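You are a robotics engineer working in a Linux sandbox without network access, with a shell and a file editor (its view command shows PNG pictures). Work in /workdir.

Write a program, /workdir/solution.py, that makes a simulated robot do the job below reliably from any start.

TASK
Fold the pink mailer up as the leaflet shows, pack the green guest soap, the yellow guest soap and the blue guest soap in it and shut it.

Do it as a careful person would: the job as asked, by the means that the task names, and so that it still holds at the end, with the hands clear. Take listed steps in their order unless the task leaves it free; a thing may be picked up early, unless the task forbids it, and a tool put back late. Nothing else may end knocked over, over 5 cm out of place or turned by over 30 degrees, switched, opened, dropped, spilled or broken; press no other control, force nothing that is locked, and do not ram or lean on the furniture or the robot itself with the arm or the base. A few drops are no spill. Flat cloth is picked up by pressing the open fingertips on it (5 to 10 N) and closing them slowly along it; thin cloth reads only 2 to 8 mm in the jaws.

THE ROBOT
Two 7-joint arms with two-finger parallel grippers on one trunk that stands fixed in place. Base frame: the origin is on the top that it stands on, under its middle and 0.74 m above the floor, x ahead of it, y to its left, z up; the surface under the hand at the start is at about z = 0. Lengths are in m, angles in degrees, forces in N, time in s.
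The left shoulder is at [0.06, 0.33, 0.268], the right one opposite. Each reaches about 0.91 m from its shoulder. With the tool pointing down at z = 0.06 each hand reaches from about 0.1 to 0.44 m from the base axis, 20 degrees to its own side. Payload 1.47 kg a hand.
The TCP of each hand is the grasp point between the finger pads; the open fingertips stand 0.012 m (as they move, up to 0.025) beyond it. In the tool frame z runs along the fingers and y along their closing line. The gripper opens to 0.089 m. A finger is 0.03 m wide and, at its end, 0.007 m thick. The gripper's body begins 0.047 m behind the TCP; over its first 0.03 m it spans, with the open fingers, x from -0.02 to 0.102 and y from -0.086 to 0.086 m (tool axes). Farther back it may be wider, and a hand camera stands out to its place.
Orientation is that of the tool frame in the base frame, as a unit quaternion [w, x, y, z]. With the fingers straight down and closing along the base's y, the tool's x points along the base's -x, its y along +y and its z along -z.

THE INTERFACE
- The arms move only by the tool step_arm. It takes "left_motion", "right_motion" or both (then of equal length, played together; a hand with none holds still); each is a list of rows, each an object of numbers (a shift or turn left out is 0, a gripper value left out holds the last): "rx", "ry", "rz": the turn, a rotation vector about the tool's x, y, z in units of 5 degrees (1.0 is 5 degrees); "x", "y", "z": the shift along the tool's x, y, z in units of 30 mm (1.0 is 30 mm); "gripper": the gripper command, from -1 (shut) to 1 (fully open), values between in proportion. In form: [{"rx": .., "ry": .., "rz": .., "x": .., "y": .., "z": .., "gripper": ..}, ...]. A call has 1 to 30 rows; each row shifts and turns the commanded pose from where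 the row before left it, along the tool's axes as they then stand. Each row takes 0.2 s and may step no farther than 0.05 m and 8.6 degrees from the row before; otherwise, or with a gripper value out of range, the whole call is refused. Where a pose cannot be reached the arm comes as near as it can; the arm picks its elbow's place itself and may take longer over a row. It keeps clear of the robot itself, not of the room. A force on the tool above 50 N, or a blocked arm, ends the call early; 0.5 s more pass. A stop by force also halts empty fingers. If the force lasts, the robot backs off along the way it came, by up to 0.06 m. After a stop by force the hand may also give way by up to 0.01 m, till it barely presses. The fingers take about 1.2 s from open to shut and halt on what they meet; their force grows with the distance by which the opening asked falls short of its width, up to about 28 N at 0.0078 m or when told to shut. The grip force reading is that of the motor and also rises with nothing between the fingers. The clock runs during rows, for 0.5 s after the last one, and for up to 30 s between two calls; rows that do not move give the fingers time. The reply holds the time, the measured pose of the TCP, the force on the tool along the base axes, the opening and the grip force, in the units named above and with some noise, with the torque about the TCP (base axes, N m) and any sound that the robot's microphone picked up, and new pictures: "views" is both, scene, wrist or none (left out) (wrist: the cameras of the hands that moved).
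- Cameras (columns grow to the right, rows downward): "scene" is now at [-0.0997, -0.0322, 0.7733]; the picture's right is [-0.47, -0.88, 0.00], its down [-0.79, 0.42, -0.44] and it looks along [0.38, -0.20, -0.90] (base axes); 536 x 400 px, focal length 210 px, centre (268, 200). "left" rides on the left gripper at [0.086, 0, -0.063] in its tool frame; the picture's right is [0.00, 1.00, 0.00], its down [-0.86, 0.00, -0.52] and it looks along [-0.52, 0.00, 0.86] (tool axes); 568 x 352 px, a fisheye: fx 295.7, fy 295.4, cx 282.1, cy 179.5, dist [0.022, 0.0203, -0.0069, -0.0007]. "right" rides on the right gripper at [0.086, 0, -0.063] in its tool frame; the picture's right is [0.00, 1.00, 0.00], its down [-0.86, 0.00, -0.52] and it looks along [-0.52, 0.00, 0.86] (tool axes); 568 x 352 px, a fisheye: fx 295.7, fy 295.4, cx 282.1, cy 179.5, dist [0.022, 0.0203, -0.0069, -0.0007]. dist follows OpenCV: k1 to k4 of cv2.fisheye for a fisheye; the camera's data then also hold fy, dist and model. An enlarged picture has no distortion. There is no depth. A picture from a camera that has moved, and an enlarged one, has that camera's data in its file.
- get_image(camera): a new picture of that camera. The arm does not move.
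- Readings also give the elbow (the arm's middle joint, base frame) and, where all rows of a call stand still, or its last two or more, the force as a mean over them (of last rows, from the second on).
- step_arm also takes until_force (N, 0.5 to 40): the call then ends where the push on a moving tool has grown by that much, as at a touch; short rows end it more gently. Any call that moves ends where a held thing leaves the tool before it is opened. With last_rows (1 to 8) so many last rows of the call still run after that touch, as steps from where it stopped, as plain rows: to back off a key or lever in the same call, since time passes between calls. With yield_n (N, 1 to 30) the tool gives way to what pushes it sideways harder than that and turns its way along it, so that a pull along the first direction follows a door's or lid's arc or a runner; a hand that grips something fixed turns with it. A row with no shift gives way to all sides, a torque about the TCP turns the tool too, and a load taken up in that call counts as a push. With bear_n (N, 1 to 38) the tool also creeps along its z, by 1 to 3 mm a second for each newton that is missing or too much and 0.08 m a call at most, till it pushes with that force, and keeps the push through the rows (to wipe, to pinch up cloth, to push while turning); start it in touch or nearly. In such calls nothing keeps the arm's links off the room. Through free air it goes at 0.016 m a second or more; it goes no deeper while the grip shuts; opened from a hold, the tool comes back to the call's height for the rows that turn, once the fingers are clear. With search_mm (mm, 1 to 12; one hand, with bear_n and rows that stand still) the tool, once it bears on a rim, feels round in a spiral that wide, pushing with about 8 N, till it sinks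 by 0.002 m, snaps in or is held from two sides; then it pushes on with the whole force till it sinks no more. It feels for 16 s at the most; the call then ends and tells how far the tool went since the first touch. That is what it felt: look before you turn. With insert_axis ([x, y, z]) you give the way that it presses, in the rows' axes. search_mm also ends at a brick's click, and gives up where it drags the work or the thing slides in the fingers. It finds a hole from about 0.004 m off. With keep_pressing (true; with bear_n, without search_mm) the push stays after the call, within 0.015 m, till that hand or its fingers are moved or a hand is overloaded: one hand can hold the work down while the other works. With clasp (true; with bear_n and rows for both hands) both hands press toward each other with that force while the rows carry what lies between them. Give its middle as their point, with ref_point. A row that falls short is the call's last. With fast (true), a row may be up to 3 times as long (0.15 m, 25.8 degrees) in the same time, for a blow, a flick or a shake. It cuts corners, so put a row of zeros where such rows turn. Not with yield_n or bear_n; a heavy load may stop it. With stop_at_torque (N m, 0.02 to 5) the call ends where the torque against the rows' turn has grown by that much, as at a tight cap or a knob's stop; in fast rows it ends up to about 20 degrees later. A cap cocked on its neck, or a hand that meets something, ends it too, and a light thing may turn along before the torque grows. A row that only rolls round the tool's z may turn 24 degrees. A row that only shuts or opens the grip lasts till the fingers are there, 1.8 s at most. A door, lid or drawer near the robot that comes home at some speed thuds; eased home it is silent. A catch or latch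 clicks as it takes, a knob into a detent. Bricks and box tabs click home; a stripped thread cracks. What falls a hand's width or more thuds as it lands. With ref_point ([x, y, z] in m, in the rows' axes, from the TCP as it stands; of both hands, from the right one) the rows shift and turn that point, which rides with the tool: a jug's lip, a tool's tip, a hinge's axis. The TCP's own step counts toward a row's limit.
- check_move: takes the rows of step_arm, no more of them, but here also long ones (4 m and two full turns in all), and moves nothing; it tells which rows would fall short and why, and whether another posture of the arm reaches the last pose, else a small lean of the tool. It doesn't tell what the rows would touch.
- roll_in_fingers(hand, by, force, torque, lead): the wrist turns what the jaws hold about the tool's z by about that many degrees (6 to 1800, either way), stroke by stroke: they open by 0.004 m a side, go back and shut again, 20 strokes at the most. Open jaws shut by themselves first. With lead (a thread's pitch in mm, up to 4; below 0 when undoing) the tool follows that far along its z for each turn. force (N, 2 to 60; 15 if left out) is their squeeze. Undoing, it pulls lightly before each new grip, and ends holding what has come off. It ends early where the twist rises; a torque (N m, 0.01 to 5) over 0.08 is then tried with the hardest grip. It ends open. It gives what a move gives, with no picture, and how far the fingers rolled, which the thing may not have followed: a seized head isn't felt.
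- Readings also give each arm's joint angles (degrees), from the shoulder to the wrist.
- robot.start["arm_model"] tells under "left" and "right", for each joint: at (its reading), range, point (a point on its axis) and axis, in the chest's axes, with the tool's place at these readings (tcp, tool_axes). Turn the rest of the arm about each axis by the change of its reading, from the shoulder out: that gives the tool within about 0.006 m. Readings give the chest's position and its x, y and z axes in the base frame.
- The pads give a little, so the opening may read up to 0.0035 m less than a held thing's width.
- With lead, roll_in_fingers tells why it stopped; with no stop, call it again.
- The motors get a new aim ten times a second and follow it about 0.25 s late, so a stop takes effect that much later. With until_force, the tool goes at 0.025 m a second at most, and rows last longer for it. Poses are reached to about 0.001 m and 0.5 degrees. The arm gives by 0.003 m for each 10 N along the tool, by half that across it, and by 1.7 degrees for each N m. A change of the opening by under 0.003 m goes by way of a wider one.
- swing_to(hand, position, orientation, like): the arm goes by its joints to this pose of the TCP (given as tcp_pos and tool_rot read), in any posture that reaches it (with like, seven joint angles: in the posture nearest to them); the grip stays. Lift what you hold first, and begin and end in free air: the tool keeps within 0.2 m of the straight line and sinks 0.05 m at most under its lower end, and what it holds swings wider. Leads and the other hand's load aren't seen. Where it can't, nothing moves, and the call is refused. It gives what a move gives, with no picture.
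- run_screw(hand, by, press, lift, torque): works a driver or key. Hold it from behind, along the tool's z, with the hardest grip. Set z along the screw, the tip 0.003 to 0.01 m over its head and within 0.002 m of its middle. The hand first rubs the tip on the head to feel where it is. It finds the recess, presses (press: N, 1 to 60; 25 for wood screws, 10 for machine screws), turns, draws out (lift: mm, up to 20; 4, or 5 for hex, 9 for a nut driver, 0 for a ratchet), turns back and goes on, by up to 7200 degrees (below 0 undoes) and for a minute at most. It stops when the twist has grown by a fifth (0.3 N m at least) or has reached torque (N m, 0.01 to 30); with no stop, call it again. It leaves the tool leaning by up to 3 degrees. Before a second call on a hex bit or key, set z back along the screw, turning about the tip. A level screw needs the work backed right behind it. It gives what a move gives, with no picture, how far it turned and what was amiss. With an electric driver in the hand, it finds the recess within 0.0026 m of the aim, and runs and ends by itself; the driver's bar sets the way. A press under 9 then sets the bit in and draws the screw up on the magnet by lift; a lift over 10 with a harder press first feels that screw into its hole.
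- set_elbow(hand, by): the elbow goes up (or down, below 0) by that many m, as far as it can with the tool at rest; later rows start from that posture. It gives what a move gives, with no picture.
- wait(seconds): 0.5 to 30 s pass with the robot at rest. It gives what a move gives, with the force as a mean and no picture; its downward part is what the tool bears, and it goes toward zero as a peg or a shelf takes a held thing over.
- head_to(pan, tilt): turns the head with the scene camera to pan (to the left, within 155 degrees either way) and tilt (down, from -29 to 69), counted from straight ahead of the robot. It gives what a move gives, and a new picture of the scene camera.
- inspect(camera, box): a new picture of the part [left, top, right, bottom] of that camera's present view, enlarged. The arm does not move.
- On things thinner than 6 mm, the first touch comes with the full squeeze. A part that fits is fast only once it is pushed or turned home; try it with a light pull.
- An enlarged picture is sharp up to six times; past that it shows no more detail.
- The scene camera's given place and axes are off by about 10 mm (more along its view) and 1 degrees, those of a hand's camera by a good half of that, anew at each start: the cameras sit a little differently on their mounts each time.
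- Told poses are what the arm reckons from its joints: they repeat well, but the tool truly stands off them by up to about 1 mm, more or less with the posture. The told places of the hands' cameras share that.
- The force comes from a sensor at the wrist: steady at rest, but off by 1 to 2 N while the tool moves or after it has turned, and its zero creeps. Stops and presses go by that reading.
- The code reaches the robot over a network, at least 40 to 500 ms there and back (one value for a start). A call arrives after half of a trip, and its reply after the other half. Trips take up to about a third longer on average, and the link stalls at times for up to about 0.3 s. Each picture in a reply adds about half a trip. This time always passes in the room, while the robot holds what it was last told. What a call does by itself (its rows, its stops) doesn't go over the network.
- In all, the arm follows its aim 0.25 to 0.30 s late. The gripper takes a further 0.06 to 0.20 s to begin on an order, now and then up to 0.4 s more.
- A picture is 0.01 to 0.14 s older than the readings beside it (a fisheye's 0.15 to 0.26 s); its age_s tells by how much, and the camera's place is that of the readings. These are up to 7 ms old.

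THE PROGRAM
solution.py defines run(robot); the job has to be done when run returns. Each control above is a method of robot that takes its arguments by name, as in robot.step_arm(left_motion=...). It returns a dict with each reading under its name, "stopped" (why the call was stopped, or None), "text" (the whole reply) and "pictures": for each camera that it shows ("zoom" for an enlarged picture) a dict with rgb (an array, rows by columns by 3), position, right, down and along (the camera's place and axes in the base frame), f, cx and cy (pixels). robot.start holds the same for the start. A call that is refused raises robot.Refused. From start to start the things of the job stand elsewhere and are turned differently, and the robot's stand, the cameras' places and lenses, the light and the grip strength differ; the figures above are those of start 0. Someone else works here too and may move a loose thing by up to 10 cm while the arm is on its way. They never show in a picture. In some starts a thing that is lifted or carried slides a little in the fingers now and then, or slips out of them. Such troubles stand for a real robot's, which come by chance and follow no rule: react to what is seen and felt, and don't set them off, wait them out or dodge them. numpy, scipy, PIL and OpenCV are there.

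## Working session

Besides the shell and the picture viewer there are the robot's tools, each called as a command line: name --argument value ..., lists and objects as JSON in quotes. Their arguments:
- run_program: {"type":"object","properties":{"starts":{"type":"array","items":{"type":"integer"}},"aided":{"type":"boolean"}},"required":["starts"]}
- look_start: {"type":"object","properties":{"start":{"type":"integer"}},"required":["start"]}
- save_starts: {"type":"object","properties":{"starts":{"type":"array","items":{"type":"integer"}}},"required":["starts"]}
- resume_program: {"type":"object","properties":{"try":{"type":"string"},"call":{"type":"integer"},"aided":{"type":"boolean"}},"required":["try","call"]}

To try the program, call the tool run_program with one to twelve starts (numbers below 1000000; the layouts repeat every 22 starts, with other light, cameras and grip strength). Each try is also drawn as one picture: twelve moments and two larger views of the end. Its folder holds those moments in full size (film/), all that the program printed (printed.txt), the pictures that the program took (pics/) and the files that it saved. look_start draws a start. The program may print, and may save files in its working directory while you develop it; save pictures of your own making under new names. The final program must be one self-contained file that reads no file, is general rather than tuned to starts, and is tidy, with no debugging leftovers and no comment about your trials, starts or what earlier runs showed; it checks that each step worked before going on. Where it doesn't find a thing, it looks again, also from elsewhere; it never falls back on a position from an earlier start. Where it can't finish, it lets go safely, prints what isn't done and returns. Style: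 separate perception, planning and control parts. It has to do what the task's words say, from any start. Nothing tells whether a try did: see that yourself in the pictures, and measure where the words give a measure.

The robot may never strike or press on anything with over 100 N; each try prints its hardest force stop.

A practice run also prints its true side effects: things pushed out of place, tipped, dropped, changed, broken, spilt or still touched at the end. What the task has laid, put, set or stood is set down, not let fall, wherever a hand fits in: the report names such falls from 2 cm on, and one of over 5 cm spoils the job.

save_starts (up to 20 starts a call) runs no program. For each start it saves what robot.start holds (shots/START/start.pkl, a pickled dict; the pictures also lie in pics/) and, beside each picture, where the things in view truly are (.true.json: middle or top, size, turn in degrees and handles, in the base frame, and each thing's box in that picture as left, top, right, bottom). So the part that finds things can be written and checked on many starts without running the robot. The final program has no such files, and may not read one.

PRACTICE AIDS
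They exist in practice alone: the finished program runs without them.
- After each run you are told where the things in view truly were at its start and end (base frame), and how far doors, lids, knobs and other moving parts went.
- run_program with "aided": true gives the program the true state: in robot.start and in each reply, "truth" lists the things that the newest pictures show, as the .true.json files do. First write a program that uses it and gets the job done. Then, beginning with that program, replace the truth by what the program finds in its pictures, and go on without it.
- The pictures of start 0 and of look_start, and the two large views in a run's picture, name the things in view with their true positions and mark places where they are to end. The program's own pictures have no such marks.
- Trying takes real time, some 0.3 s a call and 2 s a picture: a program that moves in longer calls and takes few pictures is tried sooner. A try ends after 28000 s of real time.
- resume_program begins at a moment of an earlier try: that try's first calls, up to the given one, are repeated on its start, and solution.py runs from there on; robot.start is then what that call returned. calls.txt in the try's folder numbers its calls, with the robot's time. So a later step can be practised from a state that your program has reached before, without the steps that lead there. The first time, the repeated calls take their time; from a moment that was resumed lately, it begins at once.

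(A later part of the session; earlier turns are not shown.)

```bash
cd /workdir && wc -l src/*.py && cat src/b_perception.py
```

```text
   319 src/a_base.py
   495 src/b_perception.py
   637 src/c_planning.py
   170 src/d_control.py
   479 src/e_job.py
  2100 total


# ======================================================================================================
# Perception: from pictures to the mailer, the soaps and the free table
# ======================================================================================================

# How much warmer (redder) and colder (bluer) than the mat a thing looks: never below, seldom below, usually,
# seldom above and never above.
HUES = {"paper": ((0.25, 0.32, 0.43, 0.54, 0.61), (-0.23, -0.16, -0.07, 0.02, 0.09)),
        "green": ((0, 0.08, 0.2, 0.32, 0.4), (-0.5, -0.36, -0.22, -0.15, -0.07)),
        "yellow": ((0.26, 0.36, 0.55, 1.5, 2), (-4, -3, -0.6, -0.3, -0.17)),
        "blue": ((0.02, 0.1, 0.22, 0.34, 0.42), (0.03, 0.1, 0.18, 1, 2))}


def ramp(values, zero, one):
    return np.clip((values - zero) / (one - zero), 0, 1)


def lookup(image, pixels):
    """The image's values at any array of (column, row) places; zero outside it."""
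    return ndimage.map_coordinates(image, [pixels[..., 1], pixels[..., 0]], order=1)


class View:
    """One picture with its camera, and maps of its colours; hues count from that of the green mat."""

    def __init__(self, camera, picture):
        self.camera = camera
        self.told_place = np.array(picture["position"]) * 1000
        self.told_axes = np.array([picture["right"], picture["down"], picture["along"]])
        self.told_focal = np.array([picture["f"], picture.get("fy", picture["f"])])
        self.centre = np.array([picture["cx"], picture["cy"]]) - 0.5
        self.fisheye = picture["dist"] if picture.get("model") == "fisheye" else None
        self.correct(np.zeros(7))

        red, green, blue = rgb = np.moveaxis(cv2.GaussianBlur(np.float32(picture["rgb"]), (0, 0), 0.7) + 4, 2, 0).copy()
        warm, cold = np.log(red / green), np.log(blue / green)
        greenish = (warm < -0.15) & (green > 30) & (green < 250)
        mat_hue = (np.median(warm[greenish]), np.median(cold[greenish])) if greenish.mean() > 0.02 else (-0.38, -0.06)
        warm, cold, light = warm - mat_hue[0], cold - mat_hue[1], (red + green + blue) / 3
        lit, bright, washed_out = ramp(light, 20, 32), ramp(light, 40, 60), ramp(rgb, 243, 255)

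        def hues(usual_warm, usual_cold):
            """Sunlight can wash a channel out; it is then taken to be as strong as a thing of that hue would make it."""
            excess = np.array([warm - usual_warm, 0 * warm, cold - usual_cold])
            lost = washed_out * (excess.max(0) - excess)
            return warm + lost[0] - lost[1], cold + lost[2] - lost[1]

        def looks_like(name):
            return bright * np.prod([np.interp(hue, limits, [0, 1, 1, 1, 0]) for hue, limits
                                     in zip(hues(*(limits[2] for limits in HUES[name])), HUES[name])], 0, np.float32)

        self.mat = lit * ramp(warm, 0.24, 0.14) * ramp(abs(cold), 0.15, 0.09)
        self.pink = lit * ramp(warm + 0.2 * washed_out[0] * ramp(green, 232, 212), 0.54, 0.66) * ramp(cold, -0.12, -0.03)
        self.paper, self.wrapper = looks_like("paper"), {colour: looks_like(colour) for colour in SOAPS}
        self.glare, self.other = washed_out[1], bright * (1 - self.mat) * (1 - self.pink)
        self.card = 1.3 * self.pink - 0.7 * self.mat - 0.3 * ramp(light, 35, 60)
        self.telling = np.ones_like(self.card)
        self.redness = red * math.exp(-mat_hue[0] - 0.42) + 0.5 * blue * math.exp(-mat_hue[1]) - 1.5 * green

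    def correct(self, error):
        """Takes in how the camera sits off its told place (3), is turned (3) and magnifies (1, per cent)."""
        self.place = self.told_place + error[:3] @ self.told_axes
        self.axes = turn(error[3:6]) @ self.told_axes
        self.focal = self.told_focal * (1 + error[6] / 100)

    def projection(self):
        return np.array([[self.focal[0], 0, self.centre[0]], [0, self.focal[1], self.centre[1]], [0, 0, 1]]) @ self.axes

    def discount(self, earlier, blank):
        """Sets aside what was pink and no part of the blank in an earlier view from here, as the leaflet's drawings."""
        beside = cv2.dilate(silhouette(earlier, blank.panel_frames()), np.ones((11, 11))) == 0
        decoys = cv2.dilate(np.float32(beside & (earlier.pink > 0.5)), np.ones((3, 3)))
        self.telling = 1 - cv2.warpPerspective(decoys, self.projection() @ np.linalg.inv(earlier.projection()),
                                               self.card.shape[::-1])
        self.card = np.minimum(self.card, self.telling)

    def pixels(self, points):
        seen = (points - self.place) @ self.axes.T
        if self.fisheye is None:
            scale = 1 / np.maximum(seen[..., 2], 1)
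        else:
            radius = np.hypot(seen[..., 0], seen[..., 1]) + 1e-9
            angle = np.minimum(np.arctan2(radius, seen[..., 2]), 1.5)
            scale = angle * np.polyval([*self.fisheye[::-1], 1], angle ** 2) / radius
        return self.centre + self.focal * seen[..., :2] * scale[..., None]


def outline_marks(outline, spacing=8):
    """Evenly spaced points on an outline, and each again a little way along it."""
    marks = []
    for a, b in zip(outline, np.roll(outline, -1, 0)):
        length = np.linalg.norm(b - a)
        count = int(length / spacing)
        marks += [[a + (b - a) * ((k + 0.5) / count + step / length) for step in (0, 1)] for k in range(count)]
    return np.array(marks)


MARKS = {name: outline_marks(panel[3]) for name, panel in PANELS.items()}


def outlines(frames):
    return [PANELS[name][3] @ axes[:, :2].T + origin for name, (axes, origin) in frames.items()]


def silhouette(view, frames):
    corners = outlines(frames)
    pixels = np.int32(view.pixels(np.vstack(corners)) * 16)
    mask = np.zeros(view.pink.shape, np.uint8)
    for polygon in np.split(pixels, np.cumsum(list(map(len, corners)))[:-1]):
        cv2.fillPoly(mask, [polygon], 1, shift=4)
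    return mask


def overlap(views, mailer):
    """How well the mailer's silhouette covers pink and nothing else."""
    frames = mailer.panel_frames()
    masks = [silhouette(view, frames) for view in views]
    return sum(cv2.mean(view.card, mask)[0] * cv2.countNonZero(mask) for view, mask in zip(views, masks))


def is_recognised(views, mailer):
    """Whether the silhouette covers much pink, and hardly any of the mat."""
    masks = [silhouette(view, mailer.panel_frames()) > 0 for view in views]
    pink, mat = np.hstack([[(view.pink * view.telling)[mask], view.mat[mask]] for view, mask in zip(views, masks)])
    return len(pink) > 2000 and pink.mean() > 0.35 and mat.mean() < 0.06


def climb(score, values, steps, rounds):
    """Pattern search for the values that score best, halving the steps each round."""
    values, best = np.array(values, float), score(values)
    for scale in 0.5 ** np.arange(rounds):
        moved = True
        while moved:
            moved = False
            for step in np.vstack([np.diag(steps), -np.diag(steps)]) * scale:
                while (trial := score(values + step)) > best:
                    values, best, moved = values + step, trial, True
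    return best, values


class Contour:
    """Where a view shows the edges of the mailer's silhouette, looked for within `reach` pixels."""

    def __init__(self, view, mailer, reach):
        self.view, frames = view, mailer.panel_frames()
        marks = self._marks(frames, 0)
        along = marks[:, 1] - marks[:, 0]
        normals = along[:, ::-1] * [1, -1] / (np.linalg.norm(along, axis=1, keepdims=True) + 1e-9)

        def across(image, offsets):
            return lookup(image, marks[:, None, 0] + normals[:, None] * np.asarray(offsets)[..., None])

        covered = across(np.float32(silhouette(view, frames)), [-5, -2.5, 2.5, 5])
        before, behind = covered[:, :2].max(1), covered[:, 2:].max(1)
        normals[behind > before] *= -1
        self.faces = np.sign(((self._marks(frames, 1) - marks)[:, 0] * normals).sum(1))[:, None, None]
        offsets = np.arange(-reach - 2, reach + 2.1, 0.5)
        fall = across(view.redness, offsets - 1) - across(view.redness, offsets + 1)
        border = across(view.pink, offsets - 2.5) * (1 - across(view.pink, offsets + 2.5)) > 0.5
        border &= across(view.telling, offsets - 1) * across(view.telling, offsets + 4) > 0.5
        peak = np.argmax(fall * border * (1 - 0.5 * (offsets / (reach + 2)) ** 2), 1)
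        top = fall[np.arange(len(peak)), peak][:, None]
        weights = np.maximum(fall - top / 2, 0) * (abs(offsets - offsets[peak][:, None]) <= 2) + 1e-9
        found = (weights * offsets).sum(1) / weights.sum(1)
        self.kept = (np.minimum(before, behind) < 0.1) & border[np.arange(len(peak)), peak] & (top[:, 0] > 3)
        self.normals, self.found = normals[self.kept], (marks[:, 0] + normals * found[:, None])[self.kept]

    def _marks(self, frames, faces):
        """The pixels of the marks on the card's inner (1) or outer (-1) face."""
        points = np.vstack([MARKS[name] @ axes[:, :2].T + origin for name, (axes, origin) in frames.items()])
        inward = np.repeat([axes[:, 2] for axes, _ in frames.values()], list(map(len, MARKS.values())), 0)
        return self.view.pixels(points + HALF_CARD * faces * inward[:, None])

    def misses(self, frames):
        return ((self._marks(frames, self.faces)[self.kept, 0] - self.found) * self.normals).sum(1)


def fit_contours(views, build, values, spreads, reaches):
    """Fits the values, from which `build` makes a mailer, to the contours; `spreads` say how far each may be off."""
    prior = values = np.array(values, float)
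    for reach in reaches:
        mailer = build(values)
        contours = [Contour(view, mailer, reach) for view in views]

        def misses(trial):
            frames = build(trial).panel_frames()
            return np.concatenate([contour.misses(frames) for contour in contours])

        start = misses(values)
        slopes = np.transpose([misses(values + step) - start for step in np.diag(spreads) / 100]) * 100
        change = np.zeros(len(values))
        for _ in range(5):
            weights = 1 / (1 + ((start + slopes @ change) / (0.25 * reach)) ** 2)
            change = np.linalg.solve(slopes.T * weights @ slopes + 2 * np.eye(len(values)),
                                     -slopes.T @ (weights * start) - 2 * (values - prior) / spreads)
        values = values + change * spreads
    return values


def find_flat_blank(views):
    """The flat blank's rough place, with no hint."""
    def blank(values):
        return Mailer(*(values[:2] - spin(values[2]) @ [0, 55]), values[2])

    tries = [climb(lambda values: overlap(views, blank(values)), [150, 0, yaw], [48, 48, 16], 4)
             for yaw in range(0, 360, 45)]
    return blank(max(tries, key=lambda one: one[0])[1])


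def place_mailer(views, mailer):
    """The score and the mailer, folded as it is, at the place nearby that matches best."""
    score, place = climb(lambda values: overlap(views, Mailer(*values, mailer.folds)),
                         [*mailer.xy, mailer.yaw], [24, 24, 8], 4)
    return score, Mailer(*place, mailer.folds)


def search_mailer(views, shapes, spots):
    """The mailer's rough place: near where one of its possible shapes lies, or at any of the spots."""
    guesses = [shape.moved(place) for shape in shapes for place in shapes]
    elsewhere = [Mailer(*spot, shapes[0].yaw, shapes[0].folds) for spot in spots]
    starts = [max(group, key=lambda guess: overlap(views, guess)) for group in (guesses, elsewhere)]
    return max((place_mailer(views, start) for start in starts), key=lambda found: found[0])[1]


def read_folds(views, before, expected):
    """The mailer's exact place and folds after an action that may or may not have come to what was expected."""
    loose = [name for name in PANELS if expected.folds[name] != before.folds[name] or name == "lid"]

    def score(mailer):
        surprises = {name: min(abs(fold - expected.folds[name]), abs(fold - before.folds[name]) + 15)
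                     for name, fold in mailer.folds.items()}
        return overlap(views, mailer) - sum(3 * by + 200 * (name not in loose) for name, by in surprises.items() if by)

    def scan(mailer, names):
        for name in names:
            folds = [mailer.folds[name], expected.folds[name], before.folds[name], *range(-6, 121, 12)]
            for step in (6, 3, 1.5, 0):
                mailer = max((mailer.folded({name: fold}) for fold in folds), key=score)
                folds = mailer.folds[name] + np.array([0, -step, step])
        return place_mailer(views, mailer)[1]

    def build(values):
        return Mailer(*values[:3], zip(creased, values[3:]))

    shapes = [before.folded({name: np.interp(part, [0, 1], [before.folds[name], expected.folds[name]]) for name in loose})
              for part in (1, 0, 0.3, 0.6)]
    mailer = scan(max((scan(shape, loose) for shape in shapes), key=score), list(PANELS)[1:])
    creased = [name for name in PANELS if abs(mailer.folds[name]) > 3.5 or name == "lid"]
    sure = [name not in (*loose, "front", "back") and mailer.folds[name] == before.folds[name] for name in creased]
    return build(fit_contours(views, build, [*mailer.xy, mailer.yaw, *map(mailer.folds.get, creased)],
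                              np.array([8, 8, 3, *np.where(sure, 1.5, 6)]), (5, 3, 3)))


def calibrate(views, blank):
    """Finds each camera's mounting error from views of the flat blank from several sides."""
    cameras = sorted({view.camera for view in views})

    def errors(values):
        return dict(zip(cameras, np.reshape(values[3:], (-1, 7))))

    def build(values):
        for view in views:
            view.correct(errors(values)[view.camera])
        return Mailer(*values[:3])

    spreads = [[12, 12, 20, 1.2, 1.2, 1.2, 0.5] if camera == "scene" else [7, 7, 10, 0.7, 0.7, 0.7, 0.5]
               for camera in cameras]
    values = fit_contours(views, build, [*blank.xy, blank.yaw] + [0] * 7 * len(cameras),
                          np.concatenate([[50, 50, 20], *spreads]), (16, 12, 8, 5, 3, 3))
    return errors(values), build(values)


LEAST_LIKENESS = 0.45
SOAP_CORNERS = [(1, 1), (1, -1), (-1, -1), (-1, 1)] * SOAP_SIZE[:2] / 2
SOAP_RIM = outline_marks(SOAP_CORNERS)[:, 0]
SOAP_TOP = np.array([[(x, y, SOAP_SIZE[2]) for x in xs for y in np.linspace(-20, 20, 7)]
                     for xs in ((-32, -26, -20, -15), (15, 20, 26, 32), (-9, -3, 3, 9))])


def soap_contour(view, soap):
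    """The pixels just inside and just outside a soap's silhouette: its near faces end at the foot, the others on top."""
    outward = np.trunc(1.001 * SOAP_RIM / SOAP_CORNERS[0])
    heights = SOAP_SIZE[2] * (((soap.local(view.place[:2]) - SOAP_RIM) * outward).sum(1) < 0)
    rings = [[np.column_stack([SOAP_RIM + way * by * outward, heights]) for by in (1.5, 3.5, 8)] for way in (-1, 1)]
    return view.pixels(soap.placed(np.array(rings)))


def sight_soap(view, colour, spots):
    """Places near the spots, each with its score, where two ends of that colour show with a paper band between."""
    wrapper, sightings = view.wrapper[colour], []
    body = (np.minimum(wrapper + view.paper, 1) + view.other) / 2
    pixels = view.pixels(np.column_stack([spots, np.full(len(spots), SOAP_SIZE[2])]))

    def blurred(image, radius):
        return lookup(cv2.GaussianBlur(image, (0, 0), radius * view.focal[0] / view.place[2]), pixels)

    def score(values):
        soap = Frame(*values)
        top = view.pixels(soap.placed(SOAP_TOP))
        parts = [*lookup(wrapper, top[:2]).mean(1), lookup(view.paper, top[2]).mean()]
        inside, outside = lookup(body, soap_contour(view, soap)).mean((1, 2))
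        return (min(parts) + np.mean(parts) + 2 * inside) / 4 - outside * (0.5 + lookup(view.glare, top[:2]).mean())

    likely, starts = blurred(wrapper, 12) * blurred(view.paper, 12), []
    likely *= 1 - ramp(blurred(view.glare, 12), 0, 0.2) * ramp(blurred(view.other, 40), 0.35, 0.85)
    while len(starts) < 80 and likely.max() > 0.05:
        spot = spots[likely.argmax()]
        likely[np.linalg.norm(spots - spot, axis=1) < 20] = 0
        starts += sorted(([*spot, yaw] for yaw in range(0, 180, 15)), key=score)[-2:]
    for start in sorted(starts, key=score)[-8:]:
        value, place = climb(score, start, [8, 8, 12], 5)
        if value > LEAST_LIKENESS:
            whole = lookup(np.ones_like(body), soap_contour(view, Frame(*place))[1, 1]).all()
            sightings.append((value if whole else LEAST_LIKENESS - 0.05, Frame(*place)))
    return best_by_place(sightings)


def best_by_place(sightings):
    """The sightings that have no better one near them, the best first."""
    ranked = sorted(sightings, key=lambda one: -one[0])
    return [(value, soap) for rank, (value, soap) in enumerate(ranked)
            if all(np.linalg.norm(soap.xy - better.xy) > 30 for _, better in ranked[:rank])]


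def shows_bare_mat(views, soap):
    return any(lookup(view.mat, view.pixels(soap.placed(SOAP_TOP))).mean() > 0.6 for view in views)


def match_soaps(sightings):
    """The best choice of at most one sighting for each colour, with no two in the same place."""
    def worth(choice):
        seen = [one for one in choice if one[1]]
        return sum(value for value, _ in choice) * (len(best_by_place(seen)) == len(seen))

    options = [best_by_place(seen) + [(LEAST_LIKENESS - 0.1, None)] for seen in sightings.values()]
    return {colour: soap for colour, (_, soap) in zip(sightings, max(itertools.product(*options), key=worth)) if soap}


class Table:
    """A map of the table from above: how far the mat reaches, and where other things stand on it."""

    CELL, CORNER, SHAPE = 4, np.array([-400, -1000]), (280, 500)
    CELLS = CORNER + CELL * np.moveaxis(np.indices(SHAPE), 0, -1)

    def __init__(self, views, blank):
        points = np.dstack([self.CELLS, np.zeros(self.SHAPE)])
        green = np.any([ndimage.binary_opening(lookup(view.mat, view.pixels(points)) > 0.5) for view in views], 0)
        covered = np.linalg.norm(self.CELLS - blank.xy, axis=2) < 300
        covered[covered] = blank.distance(points[covered]) < 8
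        self.bare = green | covered
        patches = ndimage.label(ndimage.binary_opening(self.bare, iterations=2))[0]
        mat = green & (patches == 1 + np.argmax(np.bincount(patches.ravel())[1:]))      # the blank may overhang
        outline = cv2.boxPoints(cv2.minAreaRect(np.float32(self.CELLS[mat])))
        self.low, self.high = np.sort(outline, 0)[1:3]
        self.inset = -outline_distance(self.CELLS.reshape(-1, 2), outline).reshape(self.SHAPE)
        self.open = np.minimum(self.inset, np.linalg.norm(self.CELLS[:, :, None] - POSTS, axis=3).min(2) - 60)
        self.mark_things([])

    def mark_things(self, soaps):
        """Whatever hides the mat and is not known is a thing; a deep one may rise like the leaning leaflet."""
        things = ~self.bare & (self.inset > 25)
        for place, radius in [(post, 100) for post in POSTS] + [(soap.xy, 60) for soap in soaps]:
            things &= np.linalg.norm(self.CELLS - place, axis=2) > radius
        things = ndimage.binary_opening(things, np.ones((4, 4)))
        outside, nearest = ndimage.distance_transform_edt(~things, self.CELL, return_indices=True)
        self.to_thing = outside - ndimage.distance_transform_edt(things, self.CELL)
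        depth = ndimage.distance_transform_edt(things, (self.CELL, 1000))
        self.height = np.clip(2 * ndimage.maximum_filter(depth, (1, 15)), 65, 280)[tuple(nearest)]

    def at(self, layer, points):
        cells = (np.asarray(points)[..., :2] - self.CORNER) / self.CELL
        return ndimage.map_coordinates(layer, cells.reshape(-1, 2).T, order=1, mode="nearest").reshape(cells.shape[:-1])

    def spares_edge(self, path):
        """Whether fingertips on that path never catch on the table's far edge; leaning outward, they ride up on it."""
        inset = self.at(self.inset, path)
        least, (outward, sideways) = np.minimum.accumulate(inset), np.array(path)[:, 4:6].T
        return ((least > 0) | (inset < np.maximum(least, -42) + 1) | (outward > 0.5 * abs(sideways) + 0.1)).all()

    def free_spots(self, spacing):
        every = np.s_[::spacing // self.CELL, ::spacing // self.CELL]
        return self.CELLS[every][np.minimum(self.inset, self.to_thing)[every] > 20]

    def free_ahead(self, y, half_width):
        """The x at which the first thing stands in a lane straight ahead."""
        x = self.CELLS[..., 0]
        return x[(self.to_thing < 0) & (x > 250) & (abs(self.CELLS[..., 1] - y) <= half_width)].min(initial=1000) - 2


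class Scene:
    """All that is known of the things: the table's map, the mailer and the soaps by colour."""

    def __init__(self, table, mailer):
        self.table, self.mailer, self.soaps = table, mailer, {}

    def room_around(self, points, berth=0):
        """How near each point comes to the mast, the arms' bases and the strange things on the table."""
        x, y, z = np.moveaxis(points, -1, 0)
        mast, base = np.hypot(x, y), np.hypot(x - POSTS[1, 0], abs(y) - POSTS[1, 1])
        table = self.table
        return np.min([mast - 18, np.maximum(mast - 51, z - 80),
                       np.max([abs(x - 30) - 55, abs(y) - 25, abs(z - 90) - 12], 0),
                       base - 66 - berth, np.maximum(base - 115, abs(z - 270) - 80),
                       np.maximum(table.at(table.to_thing, points), (z - table.at(table.height, points)) / 2)], 0)

    def to_soaps(self, points, but=None):
        others = [soap_distance(soap, points) for colour, soap in self.soaps.items() if colour != but]
        return np.min(others + [np.full(points.shape[:-1], 1000)], 0)


class Eyes:
    """Takes the pictures and keeps the scene up to date."""

    def __init__(self, call):
        self.call, self.errors, self.scene = call, {}, None
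        self.overview, self.backdrops = None, []

    def _view(self, camera, picture):
        view = View(camera, picture)
        view.correct(self.errors.get(camera, np.zeros(7)))
        for earlier, blank in self.backdrops:
            if np.linalg.norm(view.place - earlier.place) < 5:
                view.discount(earlier, blank)
        return view

    def picture(self, camera):
        return self._view(camera, self.call("get_image", camera=camera)["pictures"][camera])

    def turn_head(self):
        self.overview = self._view("scene", self.call("head_to", pan=0, tilt=69)["pictures"]["scene"])

    def close_up(self, *mailers):
        """The part of the scene camera's view where the mailer may be, enlarged."""
        corners = self.overview.pixels(np.vstack([part for mailer in mailers for part in outlines(mailer.panel_frames())]))
        size = np.array(self.overview.pink.shape[::-1]) - 1
        half = size / 2 * min(1, ((np.ptp(corners, axis=0) + 0.22 * self.overview.focal) / size).max())
        middle = np.clip((corners.min(0) + corners.max(0)) / 2, half, size - half)
        box = np.int32([middle - half, middle + half]).ravel().tolist()
        return self._view("scene", self.call("inspect", camera="scene", box=box)["pictures"]["zoom"])

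    def all_views(self):
        return [self.picture(camera) for camera in (*NAME.values(), "scene")]

    def survey(self, views):
        """From several rounds of views: the cameras' errors, the blank, the soaps and the table's map."""
        blank = find_flat_blank(views[-3:])
        sharp = [view for view in views if view.camera != "scene"] + [self.close_up(blank)]
        self.errors, blank = calibrate(sharp, blank)
        for view in views:
            view.correct(self.errors[view.camera])
        self.scene, self.backdrops = Scene(Table(views, blank), blank), [(view, blank) for view in views[-3:]]
        self.find_soaps(sharp)
        self.scene.table.mark_things(self.scene.soaps.values())

    def find_soaps(self, views):
        """Looks for every soap all over the mat; one that is out of sight is taken to be where it was."""
        table, sightings = self.scene.table, {}
        for colour in SOAPS:
            seen = [one for view in views for one in sight_soap(view, colour, table.CELLS[table.open > 8])]
            seen += [(LEAST_LIKENESS, self.scene.soaps[colour])] if colour in self.scene.soaps else []
            sightings[colour] = [(value, soap) for value, soap in seen
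                                 if table.at(table.open, soap.xy) > 8 and not shows_bare_mat(views, soap)]
        self.scene.soaps = match_soaps(sightings)

    def look(self, expected):
        """Finds the mailer and the soaps anew; tells whether the mailer was recognised."""
        views, shapes = self.all_views(), (expected, self.scene.mailer)
        place = search_mailer(views, shapes, self.scene.table.free_spots(64))
        expected, before = (shape.moved(place) for shape in shapes)
        sharp = views[:2] + [self.close_up(before, expected)]
        found = read_folds(sharp, before, expected)
        self.find_soaps(sharp)
        if is_recognised(sharp, found):
            self.scene.mailer = found
        return self.scene.mailer is found

    def confirm(self, camera):
        """A last glance before a hand lands: the mailer must still be where it was."""
        views, mailer = [self.picture(camera)], self.scene.mailer
        score, found = place_mailer(views, mailer)
        if found.off(mailer) > 12 and overlap(views, mailer) < 0.9 * score:
            raise Trouble("the mailer is no longer where it was")

    def confirm_soap(self, camera, colour):
        """The soap as seen from right above it."""
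        soap = self.scene.soaps.pop(colour)
        seen = sight_soap(self.picture(camera), colour, soap.xy + block_points((-11, 11), (-11, 11)))
        found = seen[0][1] if seen else None
        if found:
            found.yaw = soap.yaw + wrap(2 * (found.yaw - soap.yaw)) / 2
            self.scene.soaps[colour] = found
        if not found or found.off(soap, 35) > 16:
            raise Trouble(f"the {colour} soap is no longer where it was")
        return found
```

```bash
cd /workdir && cat src/e_job.py
```

```text
# ======================================================================================================
# The job: the steps in their order, each one checked by a look
# ======================================================================================================

class Unfinished(Exception):
    """A step failed every time it was tried."""


def succeeds(action, *arguments):
    try:
        action(*arguments)
    except Trouble as trouble:
        print(f"{action.__name__.replace('_', ' ')}: {trouble}")
        return False
    return True


class Job:
    def __init__(self, robot):
        self.hands = Hands(robot)
        self.eyes = Eyes(self.hands.call)
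        self.planner = Planner(robot.start)
        self.expected, self.at_work = None, []
        self.latched, self.set_down, self.pressed = set(), set(), False

    @property
    def scene(self):
        return self.eyes.scene

    @property
    def mailer(self):
        return self.scene.mailer

    @property
    def folds(self):
        return self.scene.mailer.folds

    def run(self):
        self.step("finding the mailer", lambda: self.scene, self.survey)
        lead = self.planner.lead
        self.fold_long_walls(lead)
        for side in (-lead, lead):
            self.fold_side(side)
        self.pack()
        self.shut(lead)

    # ------------------------------------------------------------------ the order of work

    def fold_long_walls(self, side):
        self.step("raising the lid", lambda: lid_slope(self.folds) > 33, self.raise_lid, -side, at="flat")
        self.step("standing the lid", lambda: lid_slope(self.folds) > 68, self.stand_lid, side, at="lid")
        self.step("lifting the front wall", lambda: self.folds["front"] > 16, self.lift_front, side, at="front", tries=6)
        self.step("folding the front wall", lambda: self.folds["front"] > 82, self.fold_front, side, at="front")
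        self.step("folding the back wall", lambda: self.folds["back"] > 82, self.fold_back, side, at=-side)

    def fold_side(self, side):
        name = NAME[side]
        self.step(f"folding the {name} ears", lambda: min(self.folds["front ear", side], self.folds["back ear", side]) > 65,
                  self.fold_ears, side, at=side)
        self.step(f"lifting the {name} side", lambda: side_chord(self.folds, side) > 36, self.lift_side, side,
                  at=side, first=self.set_lid_upright, tries=5)
        self.step(f"locking the {name} side", lambda: side in self.latched, self.lock_side, side,
                  at=side, first=self.set_lid_upright)

    def pack(self):
        for _ in range(4 * len(SOAPS)):
            sides = {self.planner.nearer_side(soap) for colour, soap in self.scene.soaps.items() if colour in self.unpacked()}
            if sides:
                side = min(sides, key=lambda side: self.mailer.off(self.planner.stations[side]))
                self.prepare(side)
                self.attempt(self.pack_next, side)
            elif self.unpacked():
                self.attempt(self.seek_soaps)
        if self.unpacked():
            raise Unfinished("packing the soaps: " + ", ".join(self.unpacked()))

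    def shut(self, side):
        for wing in (side, -side):
            self.step(f"folding the {NAME[wing]} wing", lambda: self.folds["wing", wing] > 86, self.fold_wing, wing, at=wing)
        self.step("bending the tuck", lambda: self.folds["tuck"] > 17, self.bend_tuck, side, at="shut")
        self.step("folding the tuck", lambda: self.folds["tuck"] > 40, self.fold_tuck, side)
        self.step("folding the lid", lambda: lid_slope(self.folds) > 115, self.fold_lid, side)
        self.step("tucking in", lambda: lid_slope(self.folds) > 155, self.tuck_in, side)
        self.step("shutting the lid", lambda: self.pressed and lid_slope(self.folds) > 177, self.press_lid, side)

    def step(self, name, done, action, *arguments, at=None, first=None, tries=4):
        """Repeats an action, with the mailer at its station, until a look shows that it has worked."""
        for _ in range(tries):
            if not done() and at:
                self.prepare(at)
            if not done() and first:
                first(*arguments)
            if not done():
                self.attempt(action, *arguments)
        if not done():
            raise Unfinished(name)

    def prepare(self, name):
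        """Clears the soaps out of the way and brings the mailer to a station."""
        station = self.planner.stations[name]
        for _ in range(24 if name == "flat" else 7):
            stray = [colour for colour, soap in self.scene.soaps.items()
                     if len(self.latched) < 2 and self.planner.in_the_way(soap)]
            if stray:
                self.attempt(self.park_one, stray)
            elif self.mailer.off(station) < (7 if name == "flat" else 14):
                return
            else:
                self.attempt(self.carry if lid_slope(self.folds) > 62 else self.clasp, station)
        raise Unfinished("bringing the mailer to where it can be folded")

    def attempt(self, action, *arguments):
        """Carries an action out as far as it goes, clears the view and looks at what came of it."""
        self.expected = None
        succeeds(action, *arguments)
        for outlook in (LOOKOUT, *OUTLOOKS[::-1]):
            if succeeds(self.withdraw, outlook) and (not self.scene or self.eyes.look(self.expected or self.mailer)):
                return
        raise Unfinished("finding the mailer again")

    def expect(self, folds=(), place=None):
        """Tells the next look what the action under way should come to."""
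        self.expected = self.mailer.moved(place or self.mailer).folded(folds)

    # ------------------------------------------------------------------ getting about

    def hover(self, side, path):
        """Brings a hand to above the start of a path, in a posture that suits all of it."""
        leeway, joints = self.planner.rehearse(side, path)
        if leeway < -10:
            raise Trouble("the arm has no room for that")
        gate, *way_in = self.planner.way_in(side, path[0])
        self.hands.swing(side, gate, joints)
        self.at_work.append(side)
        self.hands.move({side: way_in})

    def reach(self, side, path):
        if side not in self.at_work:
            self.hover(side, path)
        self.hands.go({side: at_height(path[0], max(10, path[0][2]))})

    def land(self, side, path):
        """Comes down on the mailer at the start of a path, after a last glance from just above it."""
        self.reach(side, [shifted(path[0], z=45)] + path)
        self.eyes.confirm(NAME[-side])
        self.hands.move({side: path[0]}, 12)
        self.hands.settle(side)

    def withdraw(self, outlook):
        """Lifts the hands off, takes them out in the reverse order of their coming, and swings them to an outlook."""
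        hands = self.hands
        hands.rise(hands.busy)
        while self.at_work:
            hands.rise(self.at_work[-1])
            side = self.at_work.pop()
            hands.move({side: self.planner.way_in(side, hands.aim[side])[::-1]})
        for side in NAME:
            self.swing_to(side, outlook)

    def swing_to(self, side, outlook):
        pose = AHEAD.pose(side, *outlook)
        if not np.array_equal(pose, self.hands.aim[side]):
            self.hands.swing(side, pose, self.planner.best_posture(side, [pose])[1])

    def survey(self):
        self.eyes.turn_head()
        for side in NAME:
            self.hands.rise(side, LOOKOUT[2])
        views = []
        for outlook in OUTLOOKS:
            self.withdraw(outlook)
            views += self.eyes.all_views()
        self.eyes.survey(views)
        self.planner.lay_out(self.scene)

    # ------------------------------------------------------------------ moving the mailer

    def clasp(self, station):
        """Takes the blank between one finger of each hand and slides it toward a station.

        Fingertips have to bear on the table to meet the thin edge. One that would dig in waits for the card to come
        to it, and on a way where one would, both lift the blank a little.
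        """
        hands, (stages, fingers) = self.hands, self.planner.next_slide(station)
        starts, ends = ({side: finger(stages[k], 6) for side, finger in fingers.items()} for k in (0, -1))
        for side in sorted(NAME, key=lambda side: starts[side][0] + side * starts[side][1]):
            self.hover(side, finger_path(fingers[side], stages))
        hands.go({side: [drawn_back(pose, 150), drawn_back(pose, 50)] for side, pose in starts.items()})
        self.eyes.confirm(NAME[LEFT])
        hands.go({side: shifted(pose, z=10) for side, pose in starts.items()})
        heights = {side: pose[2] for side, pose in starts.items()}
        if max(heights.values()) < 9:
            heights = {side: max(z, heights[side] - 0.6) for side, z in hands.touch(starts).items()}

        def follow(mailers, clear, lift, pace, aside=0):
            hands.move({side: [at_height(finger(mailer, clear + side * aside), heights[side] + lift) for mailer in mailers]
                        for side, finger in fingers.items()}, pace)

        risk, waiting = max((dig_risk(side, [starts[side], finger(stages[0], 0)]), side) for side, finger in fingers.items())
        digs = any(dig_risk(side, [finger(stage, 0) for stage in stages]) > 0 for side, finger in fingers.items())
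        lift = 2.5 if digs else -1.2
        self.expect(place=stages[-1])
        follow(stages[:1], 6, -1.2, 3)
        follow(stages[:1], -1.7, -1.2, 3, 7.7 * waiting * (risk > 0))
        follow(stages[:1], -1.7, lift, 1, 7.7 * waiting * (risk > 0))
        follow(stages[1:], -1.7, lift, 8)
        follow(stages[-1:], 6, 3, 3)
        hands.move({side: drawn_back(pose, 150) for side, pose in ends.items()})

    def carry(self, station):
        """Slides the mailer by a finished side wall, or by the standing tuck while there is none."""
        hands, stages = self.hands, slide(self.mailer, self.mailer, station)

        def grips(side, mailers, gap, above=0):
            return [side_grip(mailer, side, 99.7, 30 + above, gap) if self.latched else tuck_grip(mailer, side, 0, gap, above)
                    for mailer in mailers]

        side = max(self.latched or NAME, key=lambda side: self.planner.rehearse(side, grips(side, stages, 36))[0])
        self.land(side, grips(side, stages[:1], 36, 30) + grips(side, stages, 36))
        hands.move({side: grips(side, stages[:1], 36)}, 12)
        hands.pinch(side, 14)
        self.expect(place=station)
        hands.move({side: grips(side, stages, 0, 1.5) + grips(side, stages[-1:], 0)}, 6)
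        hands.grip(side, 30)
        hands.move({side: grips(side, stages[-1:], 30, 45)})

    # ------------------------------------------------------------------ folding

    def hold_down(self, side, path, hold, force, brace=(0, 0)):
        """The other hand presses the card to the table; this one goes to the start of its path."""
        self.land(-side, [hold])
        self.hands.press(-side, force, brace)
        self.reach(side, path)

    def hold_for_side(self, side, path):
        """Holds the box by its far side wall once that stands, and by its bottom until then."""
        if -side in self.latched:
            self.land(-side, [side_grip(self.mailer, -side, 99.7, 18, 30)])
            self.hands.pinch(-side, 14)
            self.reach(side, path)
        else:
            self.hold_down(side, path, side_grip(self.mailer, -side, 76, 12, WIDE), 20)

    def raise_lid(self, side):
        mailer = self.mailer
        path = [lid_finger(mailer, side, 0, 202.5, 0)] + raise_lid(mailer, side)
        self.hold_down(side, path, mailer.pose(-side, 75, -35, 12, 20, gap=WIDE), 19)
        self.expect({"back": 36, "lid": 8})
        if lid_chord(self.folds) < 4:
            self.hands.bear(side, mailer.way(0, -1), 5.5)
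            self.hands.move({side: loosen_lid(mailer, side, self.hands.aim[side])})
        self.hands.move({side: path[1:]})

    def push_lid(self, side, path, seconds):
        self.hold_down(side, path, self.mailer.pose(-side, 200, 10, 12, TO_FRONT), 25)
        self.hands.move({side: path}, 10)
        self.hands.wait(seconds)
        self.hands.move({side: [pose for pose in path[::-1] if self.mailer.local(pose[:3])[1] < 130]})

    def stand_lid(self, side):
        self.expect({"back": 69, "lid": 9})
        self.push_lid(side, stand_lid(self.mailer, side, 134), 3)

    def fold_back(self, side):
        self.expect({"back": 87, **{("back ear", end): -12 for end in NAME}})
        self.push_lid(side, overfold_back(self.mailer, side), 30)

    def lift_front(self, side):
        edge = front_edge(self.mailer, side)
        path = [edge.pose(0, -5)] + edge.pry(4, 3.5, 55)
        self.hover(side, path)                  # the holding arm will bar the way there
        self.hold_down(side, path, self.mailer.pose(-side, -74, 12, 12, 20), 32)
        self.expect({"front": 24})
        push = self.hands.bear(side, -edge.out[:2], 9)
        self.hands.move({side: edge.pry(push, 3.5, 55) + edge.follow((45, 35, 25), (0, -3, -8))})

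    def fold_front(self, side):
        mailer = self.mailer
        path = fold_front(mailer, side, 149)
        self.hold_down(side, path, mailer.pose(-side, 45, 16, 12, TO_FRONT, back=-6, gap=WIDE), 30, mailer.way(0, -5))
        self.expect({"front": 87, **{("front ear", end): -12 for end in NAME}})
        self.hands.move({side: path})
        self.hands.wait(30)
        self.hands.move({side: leave_front(mailer, side, 149)})

    def fold_ears(self, side):
        strokes = fold_back_ear(self.mailer, side), fold_front_ear(self.mailer, side)
        self.hold_for_side(side, [pose for stroke in strokes for path in stroke for pose in path])
        self.expect({("back ear", side): 95, ("front ear", side): 95})
        for way_in, way_out in strokes:
            self.hands.move({side: way_in})
            self.hands.wait(5)
            self.hands.move({side: way_out})

    def lift_side(self, side):
        edge, rest = side_edge(self.mailer, side), side_chord(self.folds, side)
        start = [edge.pose(0, -5)] if rest < 7 else edge.follow([rest], -12) + edge.follow(sweep(rest, 60, 4), 2.5)
        upright = edge.follow([*sweep(65, 95, 5), *sweep(85, 45, 10)], 1) + [edge.pose(44, -15, -1, 8, 0)]
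        self.hold_for_side(side, start + edge.pry(3, 0, 60) + upright)
        self.expect({("outer", side): 46})
        if rest < 7:
            start = edge.pry(self.hands.bear(side, -edge.out[:2], 6), 0, 60)
        self.hands.move({side: start + upright})

    def set_lid_upright(self, side):
        """The ears lie low only if the back wall stands upright, but the wing of a lid beyond that bars the side flap."""
        slope = UPRIGHT
        for _ in range(2):
            if abs(lid_chord(self.folds) - UPRIGHT) > 1.3:
                self.attempt(self.trim_lid, side, slope)
                slope += np.clip(0.7 * (UPRIGHT - lid_chord(self.folds)), -5, 8)

    def trim_lid(self, side, slope):
        path = trim_lid(self.mailer, side, slope)
        self.hold_for_side(side, path)
        self.expect({"back": self.folds["back"] + UPRIGHT - lid_chord(self.folds)})
        self.hands.move({side: path})

    def lock_side(self, side):
        """Nudges the front wall upright, rolls the side over the ears and clicks its tab home."""
        mailer, hands, curl = self.mailer, self.hands, side_curl(self.folds, side)
        front = fold_front(mailer, side, 91) + leave_front(mailer, side, 91)
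        roll = (roll_curled_side if curl > 80 else roll_side)(mailer, side)
        path = front + [at_height(front[-1], 130), at_height(roll[0], 130)] + roll
        self.hold_for_side(side, path + pinch_side(mailer, side))
        self.expect({("outer", side): 90, ("top", side): 90, ("inner", side): 90,
                     ("front ear", side): 90, ("back ear", side): 90})
        hands.heard = ""
        hands.move({side: path})
        hands.move({side: pinch_side(mailer, side)}, 2.5)
        hands.wait(1)
        if 11 < hands.gap(side) < 26:
            hands.move({side: pinch_side_low(mailer, side)}, 1.5)
        if not 5 < hands.gap(side) < 14:
            raise Trouble("the side did not roll down")
        hands.move({side: [side_grip(mailer, side, 100, z, 3) for z in (-2, 3.5)]}, 1)
        hands.grip(side, 25)
        hands.move({side: side_grip(mailer, side, 99.7, 70, 25)})
        hands.grip(side, 0)
        hands.move({side: [side_grip(mailer, side, 98, z, 0) for z in (62, 51.5, 62)]}, 1.5)
        if "click" in hands.heard or curl > 165:    # a side that was down already may have clicked before
            self.latched.add(side)

    # ------------------------------------------------------------------ the soaps

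    def unpacked(self):
        return [colour for colour in SOAPS
                if colour not in self.set_down or not is_packed(self.mailer, self.scene.soaps[colour])]

    def park_one(self, colours):
        for colour in colours:
            plan = self.planner.parking(colour)
            if plan:
                return self.move_soap(colour, *plan)
        raise Trouble("no soap can be set aside")

    def pack_next(self, side):
        near = [colour for colour, soap in self.scene.soaps.items()
                if colour in self.unpacked() and self.planner.nearer_side(soap) == side]
        for colour in near:
            plan = self.planner.packing(colour)
            if plan:
                self.set_down.discard(colour)
                self.move_soap(colour, *plan)
                self.set_down.add(colour)
                return
        self.park_one(near)

    def seek_soaps(self):
        for outlook in OUTLOOKS:
            self.withdraw(outlook)
            self.eyes.find_soaps(self.eyes.all_views())

    def move_soap(self, colour, grasp, path):
        try:
            self.carry_soap(grasp, [self.grasp_soap(colour, grasp, path), *path[1:]])
        except Blocked:
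            self.planner.failures.append((colour, grasp.kind))
            raise

    def grasp_soap(self, colour, grasp, path):
        hands, side = self.hands, grasp.side
        if side * path[0][1] > 0:
            self.swing_to(-side, STANDBY)
        self.reach(side, [shifted(with_gap(path[0], grasp.open), z=60)] + path)
        soap = grasp.squared(self.eyes.confirm_soap(NAME[side], colour))
        hands.move({side: [grasp.pose(soap, lift, grasp.open) for lift in (30, 0)]}, 12)
        hands.grip(side, grasp.tight)
        hands.wait(1)
        return grasp.pose(soap, 0, grasp.tight)

    def carry_soap(self, grasp, path):
        """Sets the soap down at the end of the path, or back at its start if the way turns out to be barred."""
        hands, side = self.hands, grasp.side
        try:
            hands.set_down(side, path, grasp.span)
        except Trouble:
            if hands.holds(side, grasp.span):
                reached = np.argmin([np.linalg.norm(pose[:3] - hands.aim[side][:3]) for pose in path[1:]])
                hands.set_down(side, path[reached + 1::-1], grasp.span)
            raise
        finally:
            loose = min(WIDE, max(hands.gap(side) + 2, grasp.width) + 5)
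            hands.grip(side, loose)
            hands.wait(1)
        hands.move({side: with_gap(path[-2], loose)}, 10)

    # ------------------------------------------------------------------ shutting

    def fold_wing(self, side):
        way_in, way_out = fold_wing(self.mailer, side)
        self.land(-side, [tuck_grip(self.mailer, -side, 58, 40)])
        self.hands.pinch(-side, 6)
        self.reach(side, way_in + way_out)
        self.expect({("wing", side): 96})
        self.hands.move({side: way_in})
        self.hands.wait(5)
        self.hands.move({side: way_out})

    def hold_by_rim(self, side, path):
        """The other hand leans on the outer edge of its side wall, clear of the closing lid."""
        hold = self.mailer.pose(-side, 104.7, -3, 56, TO_END, 20, at=(-7, 0, 0))
        self.land(-side, [shifted(hold, z=10)])
        self.hands.move({-side: [shifted(hold, z=2), shifted(hold, self.mailer.way(-2 * side, -1.5), -13.5)]}, 1)
        self.reach(side, path)

    def bend_tuck(self, side):
        def grip(tuck, gap=0, above=0):
            return tuck_grip(self.mailer, side, -15, gap, above, 14, tuck=tuck)

        rest = self.folds["tuck"]
        path = [grip(tuck) for tuck in (*sweep(rest, 55, 5), *sweep(50, 30, 5))]
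        self.hold_by_rim(side, [grip(rest, 40, 45)] + path)
        self.hands.move({side: grip(rest, 40)}, 12)
        self.hands.pinch(side, 6)
        self.expect({"tuck": 26})
        self.hands.move({side: path})
        self.hands.grip(side, 30)
        self.hands.move({side: grip(30, 30, 60)})

    def fold_tuck(self, side):
        path = fold_tuck(self.mailer, side)
        self.hold_by_rim(side, path)
        self.expect({"tuck": 50})
        self.hands.move({side: path})

    def fold_lid(self, side):
        path = lower_lid(self.mailer, side, 160)
        self.hold_by_rim(side, path)
        self.expect({"back": 91, "lid": 33})
        self.hands.move({side: path + path[:6:-2]})

    def tuck_in(self, side):
        path = tuck_in(self.mailer, side)
        self.hold_by_rim(side, path)
        self.expect({"back": 91, "lid": 87, "tuck": 91})
        self.hands.move({side: path})

    def press_lid(self, side):
        """Presses the lid home, and sets the front wall upright, which the tuck has pushed out."""
        lid, front = lower_lid(self.mailer, side, 182), fold_front(self.mailer, side, 90, -25)
        path = lid + [at_height(lid[-1], 70), at_height(front[0], 70)] + front + front[:1]
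        self.hold_by_rim(side, path)
        self.expect({"lid": 180 - self.folds["back"], "tuck": 90})
        self.hands.move({side: path})
        self.pressed = True


def run(robot):
    job = Job(robot)
    try:
        job.run()
        print("The mailer is folded, packed and shut.")
    except Unfinished as reason:
        print(f"Not done, nor anything after it: {reason}.")
        for side in (job.hands.busy, -job.hands.busy):
            succeeds(job.hands.rise, side)
```

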